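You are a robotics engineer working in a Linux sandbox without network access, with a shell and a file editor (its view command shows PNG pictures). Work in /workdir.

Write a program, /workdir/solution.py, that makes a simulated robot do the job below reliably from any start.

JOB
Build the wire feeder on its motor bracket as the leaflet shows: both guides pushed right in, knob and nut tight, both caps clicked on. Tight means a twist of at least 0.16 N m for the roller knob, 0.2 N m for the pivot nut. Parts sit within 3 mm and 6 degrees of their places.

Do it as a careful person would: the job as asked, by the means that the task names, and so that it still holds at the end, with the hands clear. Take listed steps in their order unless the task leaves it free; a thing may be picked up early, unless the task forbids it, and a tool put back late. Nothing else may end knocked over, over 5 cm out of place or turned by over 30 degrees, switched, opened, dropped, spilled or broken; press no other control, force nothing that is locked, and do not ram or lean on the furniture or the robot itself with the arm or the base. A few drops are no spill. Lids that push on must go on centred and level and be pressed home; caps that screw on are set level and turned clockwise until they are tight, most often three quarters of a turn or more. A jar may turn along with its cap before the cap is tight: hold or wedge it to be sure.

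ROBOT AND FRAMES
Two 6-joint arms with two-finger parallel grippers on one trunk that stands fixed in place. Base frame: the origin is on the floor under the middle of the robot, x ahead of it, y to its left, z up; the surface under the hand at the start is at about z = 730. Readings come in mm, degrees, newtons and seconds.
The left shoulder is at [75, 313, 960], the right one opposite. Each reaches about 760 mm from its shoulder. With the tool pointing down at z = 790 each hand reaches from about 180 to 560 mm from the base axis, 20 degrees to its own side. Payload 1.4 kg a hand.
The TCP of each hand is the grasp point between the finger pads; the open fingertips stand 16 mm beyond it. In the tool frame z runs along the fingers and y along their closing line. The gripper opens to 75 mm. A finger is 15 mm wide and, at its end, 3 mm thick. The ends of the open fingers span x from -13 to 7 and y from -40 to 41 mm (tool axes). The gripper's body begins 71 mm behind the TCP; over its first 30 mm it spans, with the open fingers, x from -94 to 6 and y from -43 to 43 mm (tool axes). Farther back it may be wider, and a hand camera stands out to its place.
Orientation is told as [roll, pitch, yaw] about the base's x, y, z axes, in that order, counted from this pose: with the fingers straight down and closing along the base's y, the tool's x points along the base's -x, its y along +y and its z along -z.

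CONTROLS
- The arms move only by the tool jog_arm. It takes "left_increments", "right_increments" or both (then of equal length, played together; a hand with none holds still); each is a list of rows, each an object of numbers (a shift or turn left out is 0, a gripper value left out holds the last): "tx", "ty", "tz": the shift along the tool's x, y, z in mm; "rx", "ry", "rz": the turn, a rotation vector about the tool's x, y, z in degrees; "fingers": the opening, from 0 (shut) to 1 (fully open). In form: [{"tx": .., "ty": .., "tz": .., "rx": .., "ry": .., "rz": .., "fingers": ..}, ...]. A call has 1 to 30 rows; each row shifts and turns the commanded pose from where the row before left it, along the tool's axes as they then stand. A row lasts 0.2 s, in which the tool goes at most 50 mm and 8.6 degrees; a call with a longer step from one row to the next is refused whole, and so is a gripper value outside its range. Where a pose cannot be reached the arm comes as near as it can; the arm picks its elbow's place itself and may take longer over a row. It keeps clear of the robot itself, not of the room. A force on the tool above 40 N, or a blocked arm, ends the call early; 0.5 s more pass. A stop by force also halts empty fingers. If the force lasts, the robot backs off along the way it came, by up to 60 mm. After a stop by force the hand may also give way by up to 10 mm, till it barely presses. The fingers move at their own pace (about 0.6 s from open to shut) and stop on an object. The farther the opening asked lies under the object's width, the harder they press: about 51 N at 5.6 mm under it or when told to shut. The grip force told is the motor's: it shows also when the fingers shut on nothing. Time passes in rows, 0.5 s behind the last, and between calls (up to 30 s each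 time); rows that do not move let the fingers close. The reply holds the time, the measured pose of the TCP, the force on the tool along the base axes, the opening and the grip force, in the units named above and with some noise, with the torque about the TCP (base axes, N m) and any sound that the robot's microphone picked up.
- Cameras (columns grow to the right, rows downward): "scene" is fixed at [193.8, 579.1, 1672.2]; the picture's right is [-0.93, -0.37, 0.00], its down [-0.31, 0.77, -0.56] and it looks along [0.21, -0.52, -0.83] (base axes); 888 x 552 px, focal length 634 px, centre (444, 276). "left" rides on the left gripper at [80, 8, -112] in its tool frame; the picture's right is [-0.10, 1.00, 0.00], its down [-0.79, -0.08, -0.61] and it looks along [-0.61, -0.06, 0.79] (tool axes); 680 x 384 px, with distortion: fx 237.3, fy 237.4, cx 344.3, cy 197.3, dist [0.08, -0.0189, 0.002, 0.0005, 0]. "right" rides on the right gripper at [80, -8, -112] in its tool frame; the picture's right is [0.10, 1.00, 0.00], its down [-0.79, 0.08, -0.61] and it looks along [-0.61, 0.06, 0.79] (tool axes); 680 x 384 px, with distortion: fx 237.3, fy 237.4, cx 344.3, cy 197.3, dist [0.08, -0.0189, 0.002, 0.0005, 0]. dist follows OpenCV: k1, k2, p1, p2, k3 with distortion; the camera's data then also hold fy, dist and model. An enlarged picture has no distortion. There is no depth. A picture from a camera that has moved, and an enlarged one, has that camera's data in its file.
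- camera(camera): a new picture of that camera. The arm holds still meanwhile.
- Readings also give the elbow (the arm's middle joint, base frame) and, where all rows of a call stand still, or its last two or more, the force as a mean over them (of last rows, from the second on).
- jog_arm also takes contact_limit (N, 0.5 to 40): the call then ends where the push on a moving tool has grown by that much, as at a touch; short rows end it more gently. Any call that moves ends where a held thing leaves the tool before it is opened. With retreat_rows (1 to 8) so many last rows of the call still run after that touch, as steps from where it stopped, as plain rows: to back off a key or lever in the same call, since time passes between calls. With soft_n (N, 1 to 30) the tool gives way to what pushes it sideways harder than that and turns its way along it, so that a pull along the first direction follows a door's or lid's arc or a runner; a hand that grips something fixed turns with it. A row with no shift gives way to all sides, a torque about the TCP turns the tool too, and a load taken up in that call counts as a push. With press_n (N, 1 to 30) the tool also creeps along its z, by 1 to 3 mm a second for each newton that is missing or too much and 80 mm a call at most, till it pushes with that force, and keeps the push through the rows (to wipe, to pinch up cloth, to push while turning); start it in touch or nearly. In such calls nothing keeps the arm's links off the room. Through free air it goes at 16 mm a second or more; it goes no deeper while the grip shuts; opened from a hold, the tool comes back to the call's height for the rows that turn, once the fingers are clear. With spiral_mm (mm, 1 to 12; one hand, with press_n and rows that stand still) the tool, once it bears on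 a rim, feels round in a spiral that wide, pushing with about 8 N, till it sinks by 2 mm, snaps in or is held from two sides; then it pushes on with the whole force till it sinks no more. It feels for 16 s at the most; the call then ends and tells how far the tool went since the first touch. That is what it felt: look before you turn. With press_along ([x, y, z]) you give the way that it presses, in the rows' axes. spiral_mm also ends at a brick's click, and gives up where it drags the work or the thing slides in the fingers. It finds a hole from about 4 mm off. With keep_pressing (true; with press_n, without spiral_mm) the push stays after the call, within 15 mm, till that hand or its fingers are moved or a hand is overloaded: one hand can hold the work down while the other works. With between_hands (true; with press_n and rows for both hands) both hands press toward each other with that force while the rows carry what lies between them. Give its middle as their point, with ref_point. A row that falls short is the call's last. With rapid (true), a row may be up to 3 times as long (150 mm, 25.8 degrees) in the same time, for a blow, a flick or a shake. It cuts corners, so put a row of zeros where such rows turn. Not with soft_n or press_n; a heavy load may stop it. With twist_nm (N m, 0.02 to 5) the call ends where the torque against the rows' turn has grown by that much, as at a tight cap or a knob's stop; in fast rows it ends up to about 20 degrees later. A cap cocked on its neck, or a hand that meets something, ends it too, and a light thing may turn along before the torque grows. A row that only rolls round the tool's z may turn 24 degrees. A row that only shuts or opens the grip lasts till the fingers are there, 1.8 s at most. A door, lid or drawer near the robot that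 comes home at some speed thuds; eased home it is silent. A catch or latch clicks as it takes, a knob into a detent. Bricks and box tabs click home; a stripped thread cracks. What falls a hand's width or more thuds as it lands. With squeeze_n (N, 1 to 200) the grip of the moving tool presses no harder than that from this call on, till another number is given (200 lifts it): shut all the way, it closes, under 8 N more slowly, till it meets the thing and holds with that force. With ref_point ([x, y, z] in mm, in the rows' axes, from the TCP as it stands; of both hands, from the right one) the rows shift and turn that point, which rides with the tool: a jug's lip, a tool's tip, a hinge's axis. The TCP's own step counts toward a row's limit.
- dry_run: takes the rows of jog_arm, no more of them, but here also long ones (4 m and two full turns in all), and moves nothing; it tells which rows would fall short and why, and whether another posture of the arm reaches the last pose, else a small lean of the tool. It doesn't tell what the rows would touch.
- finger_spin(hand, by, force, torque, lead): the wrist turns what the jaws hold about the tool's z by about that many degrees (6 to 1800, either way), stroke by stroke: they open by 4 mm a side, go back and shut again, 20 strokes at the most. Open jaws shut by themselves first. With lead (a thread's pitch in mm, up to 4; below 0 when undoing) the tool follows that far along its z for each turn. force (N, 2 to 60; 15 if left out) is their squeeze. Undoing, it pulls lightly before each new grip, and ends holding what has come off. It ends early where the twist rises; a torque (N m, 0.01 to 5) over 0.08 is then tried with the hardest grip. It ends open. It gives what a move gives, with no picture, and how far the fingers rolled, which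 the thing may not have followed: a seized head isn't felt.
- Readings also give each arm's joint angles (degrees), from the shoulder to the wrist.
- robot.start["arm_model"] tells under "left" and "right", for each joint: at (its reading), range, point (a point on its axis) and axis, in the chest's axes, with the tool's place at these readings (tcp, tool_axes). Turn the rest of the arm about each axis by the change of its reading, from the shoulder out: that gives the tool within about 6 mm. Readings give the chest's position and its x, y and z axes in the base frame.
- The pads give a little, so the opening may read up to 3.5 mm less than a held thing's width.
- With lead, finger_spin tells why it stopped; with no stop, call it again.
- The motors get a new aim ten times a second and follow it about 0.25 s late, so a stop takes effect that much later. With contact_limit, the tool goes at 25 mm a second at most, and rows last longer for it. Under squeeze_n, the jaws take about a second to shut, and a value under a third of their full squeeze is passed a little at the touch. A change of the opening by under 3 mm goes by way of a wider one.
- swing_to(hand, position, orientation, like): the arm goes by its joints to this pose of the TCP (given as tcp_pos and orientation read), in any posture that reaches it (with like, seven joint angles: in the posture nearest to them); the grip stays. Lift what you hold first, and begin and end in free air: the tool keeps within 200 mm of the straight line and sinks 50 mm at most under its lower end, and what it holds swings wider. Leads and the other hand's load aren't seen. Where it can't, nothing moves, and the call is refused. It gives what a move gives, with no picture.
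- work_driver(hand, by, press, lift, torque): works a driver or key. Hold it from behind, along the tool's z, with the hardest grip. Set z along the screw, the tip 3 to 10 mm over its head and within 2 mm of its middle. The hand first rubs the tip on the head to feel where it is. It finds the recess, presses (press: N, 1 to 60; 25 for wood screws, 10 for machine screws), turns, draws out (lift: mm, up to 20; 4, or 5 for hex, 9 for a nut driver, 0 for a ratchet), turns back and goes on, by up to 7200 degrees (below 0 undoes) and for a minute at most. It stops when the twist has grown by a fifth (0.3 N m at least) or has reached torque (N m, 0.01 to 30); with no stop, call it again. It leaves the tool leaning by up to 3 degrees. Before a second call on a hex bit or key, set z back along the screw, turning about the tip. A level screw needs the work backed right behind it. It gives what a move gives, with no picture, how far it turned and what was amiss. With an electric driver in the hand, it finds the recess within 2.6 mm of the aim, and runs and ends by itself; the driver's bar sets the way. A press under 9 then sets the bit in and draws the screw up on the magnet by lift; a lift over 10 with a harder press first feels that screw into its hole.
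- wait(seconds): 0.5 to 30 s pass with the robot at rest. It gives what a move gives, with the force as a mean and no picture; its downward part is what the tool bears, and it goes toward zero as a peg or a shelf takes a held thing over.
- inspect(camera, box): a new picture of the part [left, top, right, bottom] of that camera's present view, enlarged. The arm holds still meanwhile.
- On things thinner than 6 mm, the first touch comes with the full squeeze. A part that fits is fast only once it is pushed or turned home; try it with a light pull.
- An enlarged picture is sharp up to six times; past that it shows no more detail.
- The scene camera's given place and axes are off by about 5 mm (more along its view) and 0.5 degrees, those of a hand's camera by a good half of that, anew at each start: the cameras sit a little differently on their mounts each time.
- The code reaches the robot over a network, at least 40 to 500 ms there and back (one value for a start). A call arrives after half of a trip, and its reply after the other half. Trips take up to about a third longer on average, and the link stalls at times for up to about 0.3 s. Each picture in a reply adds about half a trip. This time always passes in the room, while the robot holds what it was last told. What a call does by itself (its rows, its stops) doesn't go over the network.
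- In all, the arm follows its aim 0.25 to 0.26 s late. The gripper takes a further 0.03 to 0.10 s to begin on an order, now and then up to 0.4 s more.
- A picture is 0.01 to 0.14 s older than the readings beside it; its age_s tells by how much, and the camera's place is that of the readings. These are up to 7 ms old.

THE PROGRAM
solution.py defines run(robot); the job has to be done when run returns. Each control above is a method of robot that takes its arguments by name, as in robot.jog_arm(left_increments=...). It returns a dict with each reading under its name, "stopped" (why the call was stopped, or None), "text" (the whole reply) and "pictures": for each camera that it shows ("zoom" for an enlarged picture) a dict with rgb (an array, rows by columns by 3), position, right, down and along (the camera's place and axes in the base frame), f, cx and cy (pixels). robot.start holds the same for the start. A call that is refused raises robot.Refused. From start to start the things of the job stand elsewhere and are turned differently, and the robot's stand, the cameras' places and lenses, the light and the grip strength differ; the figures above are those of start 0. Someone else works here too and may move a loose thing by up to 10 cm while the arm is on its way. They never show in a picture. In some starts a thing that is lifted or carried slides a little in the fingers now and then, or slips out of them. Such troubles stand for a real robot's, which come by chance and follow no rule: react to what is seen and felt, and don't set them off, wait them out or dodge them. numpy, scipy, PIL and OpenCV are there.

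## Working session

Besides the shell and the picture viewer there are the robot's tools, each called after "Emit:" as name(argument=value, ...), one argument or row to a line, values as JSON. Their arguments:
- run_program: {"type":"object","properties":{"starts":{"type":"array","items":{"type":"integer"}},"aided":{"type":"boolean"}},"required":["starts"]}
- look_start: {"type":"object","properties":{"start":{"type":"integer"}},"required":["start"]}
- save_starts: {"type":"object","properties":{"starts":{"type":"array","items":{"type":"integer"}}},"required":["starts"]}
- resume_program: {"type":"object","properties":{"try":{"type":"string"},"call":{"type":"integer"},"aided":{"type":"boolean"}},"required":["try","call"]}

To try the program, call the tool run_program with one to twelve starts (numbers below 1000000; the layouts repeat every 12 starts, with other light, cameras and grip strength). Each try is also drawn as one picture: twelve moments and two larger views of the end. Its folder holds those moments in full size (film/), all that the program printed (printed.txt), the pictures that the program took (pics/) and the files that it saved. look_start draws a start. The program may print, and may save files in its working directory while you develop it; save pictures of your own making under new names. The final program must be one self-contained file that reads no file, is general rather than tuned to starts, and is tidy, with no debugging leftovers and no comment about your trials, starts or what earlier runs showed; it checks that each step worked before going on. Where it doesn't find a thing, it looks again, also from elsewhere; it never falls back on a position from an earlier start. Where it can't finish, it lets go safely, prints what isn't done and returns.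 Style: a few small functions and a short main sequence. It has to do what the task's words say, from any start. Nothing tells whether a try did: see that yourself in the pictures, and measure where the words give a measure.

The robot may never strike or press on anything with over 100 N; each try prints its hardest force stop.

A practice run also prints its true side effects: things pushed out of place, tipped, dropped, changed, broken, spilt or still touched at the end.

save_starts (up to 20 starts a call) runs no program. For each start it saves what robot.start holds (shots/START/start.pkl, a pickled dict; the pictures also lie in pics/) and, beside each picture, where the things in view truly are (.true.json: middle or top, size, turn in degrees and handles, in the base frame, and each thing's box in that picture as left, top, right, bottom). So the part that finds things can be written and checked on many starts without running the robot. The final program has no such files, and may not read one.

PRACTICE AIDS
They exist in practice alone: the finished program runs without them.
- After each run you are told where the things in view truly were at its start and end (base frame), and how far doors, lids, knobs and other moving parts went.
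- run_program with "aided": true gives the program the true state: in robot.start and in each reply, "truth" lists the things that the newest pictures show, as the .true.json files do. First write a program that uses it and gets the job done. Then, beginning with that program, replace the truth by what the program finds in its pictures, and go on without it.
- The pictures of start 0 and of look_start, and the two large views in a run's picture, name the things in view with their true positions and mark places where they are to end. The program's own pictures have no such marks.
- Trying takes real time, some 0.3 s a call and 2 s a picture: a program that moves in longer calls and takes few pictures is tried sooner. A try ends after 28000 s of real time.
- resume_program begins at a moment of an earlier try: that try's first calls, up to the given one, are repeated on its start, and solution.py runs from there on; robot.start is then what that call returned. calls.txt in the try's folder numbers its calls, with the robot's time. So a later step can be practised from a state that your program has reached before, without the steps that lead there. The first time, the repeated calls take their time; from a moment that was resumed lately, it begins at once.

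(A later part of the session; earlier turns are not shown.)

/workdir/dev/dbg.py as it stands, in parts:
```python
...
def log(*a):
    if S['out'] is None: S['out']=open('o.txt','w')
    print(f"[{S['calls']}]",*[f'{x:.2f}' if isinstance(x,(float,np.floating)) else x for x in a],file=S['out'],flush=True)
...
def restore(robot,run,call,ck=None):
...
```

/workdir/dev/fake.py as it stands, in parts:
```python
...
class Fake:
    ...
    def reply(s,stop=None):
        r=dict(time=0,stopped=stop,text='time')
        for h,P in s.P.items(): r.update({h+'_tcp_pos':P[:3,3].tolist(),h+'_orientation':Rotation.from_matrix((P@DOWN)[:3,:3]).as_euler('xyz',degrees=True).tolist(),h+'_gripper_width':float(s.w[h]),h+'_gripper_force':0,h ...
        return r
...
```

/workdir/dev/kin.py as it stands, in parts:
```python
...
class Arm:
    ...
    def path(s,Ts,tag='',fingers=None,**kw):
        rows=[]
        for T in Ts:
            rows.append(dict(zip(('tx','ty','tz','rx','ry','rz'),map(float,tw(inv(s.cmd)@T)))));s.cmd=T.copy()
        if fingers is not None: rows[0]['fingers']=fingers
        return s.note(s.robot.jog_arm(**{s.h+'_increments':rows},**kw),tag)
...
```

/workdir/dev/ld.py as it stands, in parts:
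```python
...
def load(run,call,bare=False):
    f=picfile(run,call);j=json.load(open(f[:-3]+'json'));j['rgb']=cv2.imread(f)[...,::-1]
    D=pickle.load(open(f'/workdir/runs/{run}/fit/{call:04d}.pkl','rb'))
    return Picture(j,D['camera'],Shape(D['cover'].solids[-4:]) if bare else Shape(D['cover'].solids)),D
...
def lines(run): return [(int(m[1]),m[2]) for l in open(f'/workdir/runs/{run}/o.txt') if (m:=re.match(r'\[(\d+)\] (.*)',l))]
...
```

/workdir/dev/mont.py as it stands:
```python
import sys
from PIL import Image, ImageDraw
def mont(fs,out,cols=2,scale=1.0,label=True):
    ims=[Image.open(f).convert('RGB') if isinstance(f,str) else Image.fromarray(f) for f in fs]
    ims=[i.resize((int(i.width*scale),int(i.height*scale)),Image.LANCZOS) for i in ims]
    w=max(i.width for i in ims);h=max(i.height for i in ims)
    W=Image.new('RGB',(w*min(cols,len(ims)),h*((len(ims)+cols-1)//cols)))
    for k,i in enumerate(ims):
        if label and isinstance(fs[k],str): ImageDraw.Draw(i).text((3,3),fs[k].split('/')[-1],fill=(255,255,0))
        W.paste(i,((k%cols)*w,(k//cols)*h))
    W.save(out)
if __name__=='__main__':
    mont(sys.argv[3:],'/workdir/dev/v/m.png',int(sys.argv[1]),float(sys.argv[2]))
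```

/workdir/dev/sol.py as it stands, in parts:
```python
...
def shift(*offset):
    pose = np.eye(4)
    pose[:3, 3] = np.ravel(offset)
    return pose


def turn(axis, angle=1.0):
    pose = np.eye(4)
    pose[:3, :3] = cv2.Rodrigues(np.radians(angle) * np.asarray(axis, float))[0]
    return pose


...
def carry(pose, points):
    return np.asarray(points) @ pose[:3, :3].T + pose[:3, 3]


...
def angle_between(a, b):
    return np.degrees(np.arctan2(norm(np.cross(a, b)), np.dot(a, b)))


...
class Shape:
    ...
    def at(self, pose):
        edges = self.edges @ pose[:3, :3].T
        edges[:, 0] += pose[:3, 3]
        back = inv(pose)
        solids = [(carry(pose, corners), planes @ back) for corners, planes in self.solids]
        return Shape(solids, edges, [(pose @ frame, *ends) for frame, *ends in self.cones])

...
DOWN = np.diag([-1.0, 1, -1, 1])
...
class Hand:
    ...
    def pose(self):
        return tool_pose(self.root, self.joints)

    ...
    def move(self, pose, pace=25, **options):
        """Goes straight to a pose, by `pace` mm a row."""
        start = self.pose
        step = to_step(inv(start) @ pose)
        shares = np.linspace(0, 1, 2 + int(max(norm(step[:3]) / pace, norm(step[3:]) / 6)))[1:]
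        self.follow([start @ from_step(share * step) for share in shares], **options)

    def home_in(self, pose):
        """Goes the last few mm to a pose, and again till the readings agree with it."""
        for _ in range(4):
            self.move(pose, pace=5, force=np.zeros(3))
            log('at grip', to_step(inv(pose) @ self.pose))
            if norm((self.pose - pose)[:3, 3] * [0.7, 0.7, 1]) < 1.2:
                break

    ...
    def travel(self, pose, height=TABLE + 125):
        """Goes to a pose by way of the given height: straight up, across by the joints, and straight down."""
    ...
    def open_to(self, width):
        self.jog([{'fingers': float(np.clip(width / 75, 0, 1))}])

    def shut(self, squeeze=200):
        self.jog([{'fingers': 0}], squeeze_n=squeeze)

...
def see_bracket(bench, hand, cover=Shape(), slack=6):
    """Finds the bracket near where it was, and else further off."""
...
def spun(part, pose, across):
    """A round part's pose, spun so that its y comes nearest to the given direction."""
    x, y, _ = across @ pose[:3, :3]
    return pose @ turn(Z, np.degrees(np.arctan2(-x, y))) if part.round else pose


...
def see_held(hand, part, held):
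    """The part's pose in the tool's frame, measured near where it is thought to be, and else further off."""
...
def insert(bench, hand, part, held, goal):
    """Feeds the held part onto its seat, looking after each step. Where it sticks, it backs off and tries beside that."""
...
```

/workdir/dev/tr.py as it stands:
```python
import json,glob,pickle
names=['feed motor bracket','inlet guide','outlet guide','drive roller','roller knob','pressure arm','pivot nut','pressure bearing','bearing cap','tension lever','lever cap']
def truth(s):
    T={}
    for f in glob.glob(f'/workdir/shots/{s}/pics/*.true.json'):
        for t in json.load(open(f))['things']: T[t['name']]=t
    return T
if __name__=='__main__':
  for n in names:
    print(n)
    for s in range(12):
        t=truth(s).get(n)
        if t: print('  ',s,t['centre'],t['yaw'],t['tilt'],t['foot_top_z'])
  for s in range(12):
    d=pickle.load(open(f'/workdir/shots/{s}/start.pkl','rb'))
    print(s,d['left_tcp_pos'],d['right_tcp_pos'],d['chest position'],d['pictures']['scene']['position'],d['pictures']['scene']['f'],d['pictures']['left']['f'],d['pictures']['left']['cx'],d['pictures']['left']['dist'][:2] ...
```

Emit:
resume_program(
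  try="029_start3",
  call=143,
)

```text
start 3: the program ran to its end; ended at 238 s after 78 calls; force stops 0; side effects: wf base is still touched; picture: runs/032_start3/film.png
truly, at the start (base frame, mm): feed motor bracket middle [415.0, -29.0, 781.0], turned 42.0 degrees; drive roller middle [242.0, 78.0, 736.0], turned -37.0 degrees; inlet guide middle [560.0, 261.0, 736.0], turned 112.0 degrees; outlet guide middle [449.0, -187.0, 746.0], turned 99.0 degrees; pressure arm middle [340.0, 337.0, 744.0], turned 3.0 degrees; pressure bearing middle [239.0, -50.0, 734.0], turned 109.0 degrees; tension lever middle [281.0, -234.0, 742.0], turned 143.0 degrees; roller knob middle [263.0, 225.0, 738.0], turned 164.0 degrees; pivot nut middle [542.0, 119.0, 737.0], turned 112.0 degrees; bearing cap middle [272.0, -321.0, 736.0], turned 140.0 degrees; lever cap middle [393.0, -374.0, 736.0], turned -60.0 degrees; roller parts board middle [410.0, 230.0, 742.0], turned -90.0 degrees; lever parts board middle [410.0, -250.0, 742.0], turned -90.0 degrees; wire feeder leaflet middle [707.0, 38.0, 863.0], turned -90.0 degrees
truly, at the end (base frame, mm): feed motor bracket middle [415.0, -29.0, 781.0], turned 42.0 degrees; drive roller middle [242.0, 78.0, 736.0], turned -37.0 degrees; inlet guide middle [391.0, -77.0, 807.0], turned -138.0 degrees; outlet guide middle [449.0, -187.0, 746.0], turned 99.0 degrees; pressure arm middle [340.0, 337.0, 744.0], turned 3.0 degrees; pressure bearing middle [239.0, -50.0, 734.0], turned 109.0 degrees; tension lever middle [281.0, -234.0, 742.0], turned 143.0 degrees; roller knob middle [263.0, 225.0, 738.0], turned 164.0 degrees; pivot nut middle [542.0, 119.0, 737.0], turned 112.0 degrees; bearing cap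 middle [272.0, -321.0, 736.0], turned 140.0 degrees; lever cap middle [393.0, -374.0, 736.0], turned -60.0 degrees; lever parts board middle [410.0, -250.0, 742.0], turned -90.0 degrees; roller parts board middle [410.0, 230.0, 742.0], turned -90.0 degrees; wire feeder leaflet middle [707.0, 38.0, 863.0], turned -90.0 degrees
truly, parts that move: castor wheel turns from 0 (shut) to 360 (open) degrees: -0.1 at the start, -0.1 to -0.1 on the way, -0.1 at the end; castor fork turns from 0 (shut) to 360 (open) degrees: -1.6 at the start, -1.6 to -1.6 on the way, -1.6 at the end
```

```bash
cd /workdir && dev/lg runs/032_start3; python3 dev/mont.py 2 1.2 runs/032_start3/[ab].png
```

```text
[144] [25.63 26.87 30.67 23.22 20.37 29.26 33.3  18.21 14.66 30.02]
[152] a [ -59.63 -108.63  222.16]
[154] seated inlet guide [ 0.65 -0.1  -0.19 -0.03  0.07  0.  ] 0.73
[155] [27.04 31.42 31.53 27.8  22.3  33.92 35.93 22.97 17.07 32.67]
[161] squeeze 15 31.70 13.60
[169] squeeze 30 31.40 27.20
[177] squeeze 200 31.40 50.70
[180] [25.41 27.68 30.49 23.99 20.1  30.13 34.18 18.93 14.34 30.23]
[185] b [ -59.08 -108.08  223.23]
[187] seated inlet guide [ 1.04 -0.46  0.65  0.05 -0.29  0.  ] 0.70
[188] [ 29.36 -53.16  12.79 -52.3   45.08 -54.23  -7.33 -51.74  60.8  -55.42]
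[197] pull 0 [-1.16  0.54  0.02] 1.97 [415.27 -30.84 728.91]
[200] pull 1 [-1.21  0.51 -0.03] -3.37 [415.04 -31.51 729.28]
[203] pull 2 [-1.22  0.52 -0.02] -2.40 [414.49 -32.57 728.77]
[206] pull 3 [-1.17  0.51  0.01] -5.58 [414.6  -32.96 728.82]
[209] pull 4 [-1.2   0.53 -0.02] -4.18 [414.35 -33.15 728.5 ]
[212] pull 5 [-1.23  0.51 -0.02] -6.03 [414.46 -33.44 728.56]
[215] pull 6 [-1.24  0.53 -0.05] -8.66 [414.45 -33.7  728.54]
[218] pull 7 [-1.3   0.5  -0.08] -5.44 [414.78 -34.14 728.61]
[221] pull 8 [-1.26  0.52 -0.06] -9.55 [414.99 -34.22 728.96]
[221] END t 237.60 cpu 4.88
```

```bash
cd /workdir && python3 dev/mont.py 2 1.2 runs/032_start3/[ab].png runs/032_start3/fit/0220.jpg runs/032_start3/fit/0221.jpg; tail -2 runs/032_start3/jog.txt | cut -c150-
```

```text
109, -0.986, 6.685], 17.8, [3.6, 4.1, -1.7], [-0.05, -0.04, -0.01], []]
.811, -0.965, 6.718], 17.8, [5.9, 7.7, -0.5], [-0.15, 0.02, 0.01], []]
```

View /workdir/dev/v/m.png

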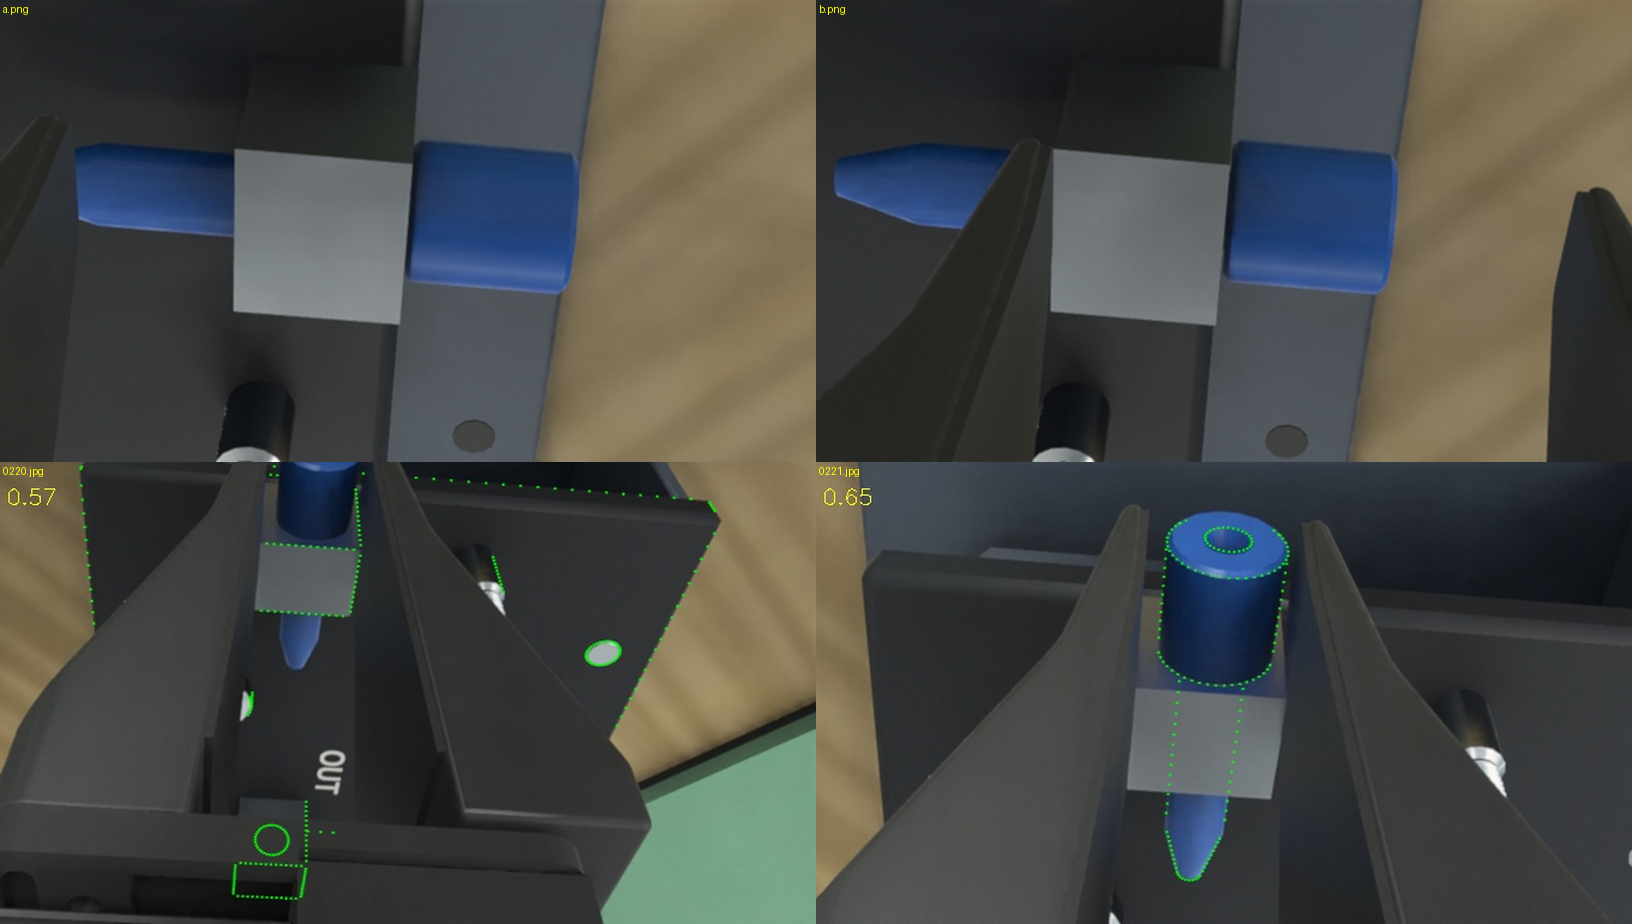

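```bash
cd /workdir/dev && cp ../runs/029_start3/ck_143.pkl ../runs/032_start3/ && cat > ../solution.py <<'E'
import sys; sys.path.insert(0,'/workdir/dev')
from dbg import *
@guarded
def run(robot):
    b=restore(robot,'032_start3',187,143);h=b.hands[1];p=b.parts[0]
    h.open_to(26)
    c=shift(-72,-20,75)@turn(Y,-35)@DOWN@shift(0,0,-16)
    h.travel(shift(20*Z)@b.bracket@c);see_bracket(b,h);h.move(shift(12*Z)@b.bracket@c);see_bracket(b,h);h.home_in(b.bracket@c);h.shut();log(h.opening);see_bracket(b,h);held=inv(h.pose)@b.bracket@p.seat;held=spun(p,held,Y)
    for f in (0,1,2,3,4,5,6,7,8):
        seat=b.bracket@p.seat
        off=inv(seat)@h.pose@held
        if off[2,3]>8: break
        h.move(shift(-seat[:3,:2]@off[:2,3])@h.pose,force=f*seat[:3,2])
        see_bracket(b,h,p.shape.at(h.pose@held));held=see_held(h,p,held)
        log('pull',f,(inv(b.bracket@p.seat)@h.pose@held)[:3,3],np.array(h.reply['right_force'])@seat[:3,2],b.bracket[:3,3])
E
```

```text
(no output)
```

Emit:
resume_program(
  try="032_start3",
  call=187,
)

```text
start 3: the program ran to its end; ended at 237 s after 30 calls; force stops 0; side effects: wf inlet is still touched; picture: runs/033_start3/film.png
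truly, at the start (base frame, mm): feed motor bracket middle [415.0, -29.0, 781.0], turned 42.0 degrees; drive roller middle [242.0, 78.0, 736.0], turned -37.0 degrees; inlet guide middle [560.0, 261.0, 736.0], turned 112.0 degrees; outlet guide middle [449.0, -187.0, 746.0], turned 99.0 degrees; pressure arm middle [340.0, 337.0, 744.0], turned 3.0 degrees; pressure bearing middle [239.0, -50.0, 734.0], turned 109.0 degrees; tension lever middle [281.0, -234.0, 742.0], turned 143.0 degrees; roller knob middle [263.0, 225.0, 738.0], turned 164.0 degrees; pivot nut middle [542.0, 119.0, 737.0], turned 112.0 degrees; bearing cap middle [272.0, -321.0, 736.0], turned 140.0 degrees; lever cap middle [393.0, -374.0, 736.0], turned -60.0 degrees; roller parts board middle [410.0, 230.0, 742.0], turned -90.0 degrees; lever parts board middle [410.0, -250.0, 742.0], turned -90.0 degrees; wire feeder leaflet middle [707.0, 38.0, 863.0], turned -90.0 degrees
truly, at the end (base frame, mm): feed motor bracket middle [415.0, -29.0, 781.0], turned 42.0 degrees; drive roller middle [242.0, 78.0, 736.0], turned -37.0 degrees; inlet guide middle [383.0, -84.0, 808.0], turned -138.0 degrees; outlet guide middle [449.0, -187.0, 746.0], turned 99.0 degrees; pressure arm middle [340.0, 337.0, 744.0], turned 3.0 degrees; pressure bearing middle [239.0, -50.0, 734.0], turned 109.0 degrees; tension lever middle [281.0, -234.0, 742.0], turned 143.0 degrees; roller knob middle [263.0, 225.0, 738.0], turned 164.0 degrees; pivot nut middle [542.0, 119.0, 737.0], turned 112.0 degrees; bearing cap middle [272.0, -321.0, 736.0], turned 140.0 degrees; lever cap middle [393.0, -374.0, 736.0], turned -60.0 degrees; lever parts board middle [410.0, -250.0, 742.0], turned -90.0 degrees; roller parts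 board middle [410.0, 230.0, 742.0], turned -90.0 degrees; wire feeder leaflet middle [707.0, 38.0, 863.0], turned -90.0 degrees
truly, parts that move: castor wheel turns from 0 (shut) to 360 (open) degrees: -0.1 at the start, -0.1 to -0.1 on the way, -0.1 at the end; castor fork turns from 0 (shut) to 360 (open) degrees: -1.6 at the start, -1.6 to -1.6 on the way, -1.6 at the end
```

```bash
cd /workdir && dev/lg runs/033_start3
```

```text
[195] 12.50
[199] pull 0 [-0.6  -0.71 -0.16] 3.74 [416.48 -29.55 729.38]
[202] pull 1 [-0.87 -0.39  0.83] -1.82 [416.74 -29.88 729.9 ]
[205] pull 2 [-0.62 -0.05  2.92] -3.78 [417.22 -30.2  730.14]
[208] pull 3 [-0.35 -0.25  4.76] -2.52 [417.14 -31.07 729.62]
[211] pull 4 [-0.84 -0.25  4.7 ] -5.07 [416.72 -31.39 729.33]
[214] pull 5 [-0.46 -0.51  7.49] -4.52 [416.88 -31.42 729.58]
[217] pull 6 [-0.28 -0.17 11.37] -5.17 [417.1  -32.21 729.08]
[217] END t 236.30 cpu 2.27
```

```bash
cd /workdir/dev && cat > drag.py <<'E'
from ld import *
for r in sys.argv[1:]:
    last=None;cur=''
    for c,l in lines(r):
        if l.startswith('CHECKPOINT'): cur=l[11:26]
        if l.startswith('bracket') and cur:
            try:T=pickle.load(open(f'/workdir/runs/{r}/fit/{c:04d}.pkl','rb'))['T']
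            except Exception: continue
            v=np.r_[carry(T,66*Z)[:2],np.degrees(np.arctan2(T[1,0],T[0,0]))]
            if last is None or norm((v-last)*[1,1,2])>7: print(r,c,cur,l.split()[1],v,round(angle_between(T[:3,2],Z),1));last=v
E
python3 drag.py 029_start1 029_start9; cat fake.py
```

```text
029_start1 83 inlet guide t 1 left [ 463.02 -116.67  -87.18] 0.5
029_start1 169 outlet guide t  right [ 460.21 -102.68  -88.9 ] 0.6
029_start1 181 outlet guide t  right [459.   -95.27 -90.51] 0.9
029_start1 385 roller knob t 3 right [ 456.36 -102.35  -95.44] 0.4
029_start9 87 inlet guide t 1 left [ 404.91 -114.11  -90.1 ] 0.1
029_start9 388 roller knob t 2 right [ 404.54 -110.5   -97.59] 1.0
029_start9 692 pivot nut t 559 right [428.49 -69.44 -97.48] 0.8
029_start9 708 pressure bearin right [ 406.55 -112.99  -97.94] 0.3
029_start9 735 pressure bearin right [ 398.89 -114.87  -97.16] 0.3
029_start9 738 pressure bearin right [408.44 -73.69 -94.74] 1.2
029_start9 741 pressure bearin right [ 384.28 -118.39  -93.5 ] 0.2
029_start9 816 bearing cap t 9 right [ 379.55 -123.29  -92.07] 1.4
029_start9 880 tension lever t right [ 382.23 -116.81  -91.93] 0.6
"""crude offline stand-in for the robot, to catch crashes: python3 fake.py layout [drop chance]"""
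import os,sys;os.makedirs('/tmp/fk',exist_ok=True);sys.path.insert(0,'/workdir/dev');os.chdir('/tmp/fk');os.system('rm -rf /tmp/fk/*')
from dbg import *
import runpy
COL=dict(zip(tr.names[1:],[(30,70,200),(200,150,30),(170,170,175),(50,50,55),(140,140,145),(200,150,30),(200,70,40),(230,230,235),(200,40,40),(230,190,30)]))
class Fake:
    class Refused(Exception): pass
    def __init__(s,n,drop):
        s.start=pickle.load(open(f'/workdir/shots/{n}/start.pkl','rb'));s.b=b=Bench(s);T=tr.truth(n);t=T['feed motor bracket'];s.drop=drop;s.rng=np.random.default_rng(n)
        b.bracket=shift(*t['centre'][:2],730)@turn(Z,t['yaw'])
        for p in b.parts: p.pose=true_pose(p,T[p.name]);p.left=2.;p.on=False
        s.P={h.name:h.pose for h in b.hands};s.M={h.name:h.mount for h in b.hands};s.w=dict(left=75,right=75);s.held={};s.tq=0
    def reply(s,stop=None):
        r=dict(time=0,stopped=stop,text='time')
        for h,P in s.P.items(): r.update({h+'_tcp_pos':P[:3,3].tolist(),h+'_orientation':Rotation.from_matrix((P@DOWN)[:3,:3]).as_euler('xyz',degrees=True).tolist(),h+'_gripper_width':float(s.w[h]),h+'_gripper_force':0,h+'_force':[0,0,0],h+'_torque':[0,0,s.tq]})
        return r
    def fall(s,p,near):
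        R=resting_turns(p);up=p.pose[2,:3]
        if near:
            if p.round: p.pose=p.pose@turn(Z,np.degrees(np.arctan2(-up[1],-up[0])));up=p.pose[2,:3]
            r=min(R,key=lambda r:angle_between(r[2,:3],up));Q=aimed(p.pose,r[2,:3],Z);Q[:3,3]=0
        else: Q=turn(Z,s.rng.uniform(0,360))@R[s.rng.integers(len(R))]
        c=carry(p.pose,p.mark)*[1,1,0]+730*Z
        while norm(c-s.b.bracket[:3,3])<150: c+=unit(c-s.b.bracket[:3,3])*10
        p.pose=laid(p,Q,c)
    def jog_arm(s,**k):
        for h in s.P:
            rows=k.get(h+'_increments',[]);assert len(rows)<=30
            for r in rows:
                st=np.array([r.get(x,0) for x in('tx','ty','tz','rx','ry','rz')],float);m=3 if k.get('rapid') else 1;assert norm(st[:3])<=50*m and norm(st[3:])<=8.6*m,st
                s.P[h]=s.P[h]@from_step(st);s.tq=0
                if h in s.held:
                    p,H=s.held[h];p.pose=s.P[h]@H;A=s.b.bracket@p.seat;o=(inv(A)@p.pose)[:3,3]
                    if p.torque and norm(o)<9:
                        p.left=max(0,p.left-st[5]/360);s.tq=.5*(p.left==0 and st[5]>.3);d=shift(0,0,max(0,p.left-o[2]) if abs(st[5])<3 else p.left-o[2]);s.P[h]=d@s.P[h];p.pose=d@p.pose
                        for hh in HANDS:
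                            if hh.name==h: hh.ordered=joints_for(hh.told_root,d@tool_pose(hh.told_root,hh.ordered))
                    elif norm(st[:3])>15 and s.rng.random()<s.drop:
                        del s.held[h];s.w[h]=0;s.fall(p,False);log('FAKE DROP',p.pose[:3,3],p.pose[:3,2]);return s.reply('the held thing left the tool')
                if 'fingers' in r:
                    w=r['fingers']*75
                    if h in s.held and w>s.w[h]:
                        p,H=s.held.pop(h)
                        if p.pose[2,3]<775: s.fall(p,True)
                    for p in s.b.parts:
                        if h not in s.held and w<p.width-2<s.w[h] and norm(carry(inv(s.P[h])@p.pose,np.mean(p.grip,0))-11*Z)<9: s.held[h]=p,inv(s.P[h])@p.pose
                    s.w[h]=s.held[h][0].width-1.7 if h in s.held else w
        return s.reply()
    def wait(s,**k): return s.reply()
    def inspect(s,camera,box):
        L=s.start['pictures'][camera];K=np.array([[L['f'],0,L['cx']],[0,L['fy'],L['cy']],[0,0,1]]);u=cv2.undistortPoints(np.reshape(box,(2,1,2)).astype(float),K,np.array(L['dist']))[:,0]
        f=680/(u[1,0]-u[0,0]);c=np.array([340,192])-f*u.mean(0);im=np.full((384,680,3),(180,160,122),np.uint8);d=dict(rgb=im,f=f,cx=c[0],cy=c[1])
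        pic=Picture(d,s.P[camera]@s.M[camera],Shape());F=fingers_shape(s.w[camera])
        T=[(s.b.bare_bracket,s.b.bracket,(60,60,66))]+[(p.shape,p.pose,COL[p.name]) for p in sorted(s.b.parts,key=lambda p:p.pose[2,3])]+[(F,s.P[camera],(40,40,40))]
        allc=joined(a.plain().at(P) for a,P,_ in T).at(inv(pic.camera))
        for a,P,col in T: im[pic.silhouette(a.at(P),0)]=col
        for a,P,col in T[:-1]:
            if pic.shows(pic.project(carry(inv(pic.camera)@P,a.corners()))).any():
                _,px,n=visible_edges(a,inv(pic.camera)@P,pic,allc)
                for p,t in zip(px,n[:,::-1]*[1,-1]*f/250): cv2.line(im,tuple(((p-t)*16).astype(int)),tuple(((p+t)*16).astype(int)),[x*.6 if sum(col)>250 else x*2 for x in col],1,cv2.LINE_AA,4)
        return dict(pictures=dict(zoom=d))
HANDS=[];r=Fake(int(sys.argv[1]),float(sys.argv[2]) if len(sys.argv)>2 else 0)
i=sol.Hand.__init__;sol.Hand.__init__=lambda s,*a:(i(s,*a),HANDS.append(s))[0]
dr=sol.Hand.drive
def drive(s,*a,**k): s.friction=s.sag=np.zeros(6);dr(s,*a,**k);s.sag=np.zeros(6)
sol.Hand.drive=drive
runpy.run_path('/workdir/solution.py')['run'](r)
```

```bash
cd /workdir && cat runs/*/o.txt | grep -a 'SAID\|TROUBLE' | sed 's/^\[[0-9]*\] //; s/[0-9.]\+/N/g' | sort | uniq -c | sort -rn | cut -c1-200 | head -20; python3 - <<'E'
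import json,glob,numpy as np
for f in sorted(glob.glob('/workdir/runs/02[4-9]*/jog.txt')):
    J=[json.loads(l) for l in open(f)]
    if not J: continue
    L=np.array([np.subtract(j[5],j[6]) for j in J]);print(f[14:24],len(J),'median',np.median(L,0).round(1),'max',np.abs(L).max(0).round(1),'first',L[0].round(1))
E
df -h /workdir | tail -1; du -sh runs
```

```text
      5 TROUBLE the fingers missed the pressure arm
      4 TROUBLE the tension lever looks different from every side
      4 TROUBLE the right hand cannot reach that far
      4 SAID ['stopped in row N (right hand): the torque grew by the amount asked; the commanded pose is now the measured one']
      3 TROUBLE the fingers missed the tension lever
      3 TROUBLE the bracket is not where it was
      3 SAID ['heard: snap']
      1 TROUBLE the pivot nut is not where it was
      1 TROUBLE the pivot nut has moved
      1 TROUBLE the outlet guide does not go on
      1 TROUBLE the fingers missed the pressure bearing
      1 TROUBLE stopped in row N (right hand): the held thing left the tool; the commanded pose is now the measured one
      1 SAID ['stopped in row N (right hand): the held thing left the tool; the commanded pose is now the measured one']
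024_start2 18 median [-0.  -0.   0.2 -0.1 -0.3  0.1] max [0.3 1.3 0.8 0.8 0.8 0.4] first [-0.3 -0.6  0.5 -0.3  0.6  0.3]
024_start3 18 median [-0.1  0.1 -0.1 -0.1 -0.2  0.2] max [0.5 0.7 0.8 0.6 0.7 0.6] first [-0.4  0.2  0.2 -0.1  0.7  0.6]
024_start6 17 median [-0.1 -0.1  0.1 -0.1 -0.4  0.1] max [0.2 0.5 0.6 0.9 0.6 0.5] first [-0.2 -0.4  0.4 -0.4  0.1 -0.3]
024_start9 18 median [ 0.   0.1  0.1 -0.  -0.2  0.1] max [0.7 0.8 1.1 0.8 0.8 0.8] first [-0.7 -0.1  0.   0.2  0.4  0.8]
025_start1 305 median [-0.3  0.4  1.  -1.1 -0.2  0.3] max [1.7 4.  3.3 5.5 4.9 2.8] first [-0.2 -0.3  0.2 -0.2  0.3  0.3]
025_start3 50 median [ 0.2  0.3 -0.2  0.   0.1 -0.1] max [2.8 1.7 1.4 1.1 6.8 0.7] first [-0.2  0.3  0.2 -0.2  0.5  0.4]
025_start6 48 median [ 0.1  0.3 -0.4 -0.1 -0.2 -0. ] max [0.4 1.2 2.5 8.2 0.8 0.8] first [-0.1 -0.2  0.2 -0.2  0.2 -0.2]
025_start9 229 median [-0.   0.   0.2 -0.1  0.  -0.2] max [ 1.9 10.7 10.4 21.3  5.   5. ] first [-0.5 -0.2 -0.   0.   0.3  0.7]
026_start9 3 median [ 0.  -0.3  0.3  0.2 -0.3 -0.1] max [0.2 0.7 0.9 0.2 0.6 0.7] first [ 0.  -0.3  0.4 -0.2 -0.3 -0.1]
027_start1 62 median [-0.6  0.6  1.3 -0.8 -0.2 -2.1] max [1.1 1.8 2.1 2.6 1.6 4.3] first [-0.7  1.   0.8 -0.1 -0.6  1. ]
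028_start1 53 median [-0.8  1.3 -0.5 -2.8 -1.4  1. ] max [ 1.5  2.9  2.  10.8  4.   2.1] first [-0.   0.  -0.1  2.3 -0.7  0.1]
029_start1 568 median [-0.2 -0.2  0.7 -0.7  0.2  0.1] max [ 2.2 10.   5.4  3.6  5.3  3.9] first [-0.1 -0.3  0.2 -0.1  0.5  0.2]
029_start3 67 median [-0.   0.2 -0.1 -0.2 -0.   0. ] max [0.7 1.3 1.4 1.4 1.  0.9] first [-0.3  0.2  0.1 -0.1  0.5  0.6]
029_start6 115 median [ 0.1  0.2 -0.2  0.2  0.3 -0. ] max [2.5 1.7 1.1 2.8 7.  1. ] first [-0.1 -0.2  0.2 -0.2  0.2 -0.2]
029_start9 603 median [-0.5  0.2  0.6 -0.6  0.   0.4] max [1.5 8.2 5.1 3.6 7.8 4.6] first [-0.7 -0.1  0.   0.2  0.4  0.8]
/dev/vda        252G  4.1G   78G   5% /
2.2G	runs
```

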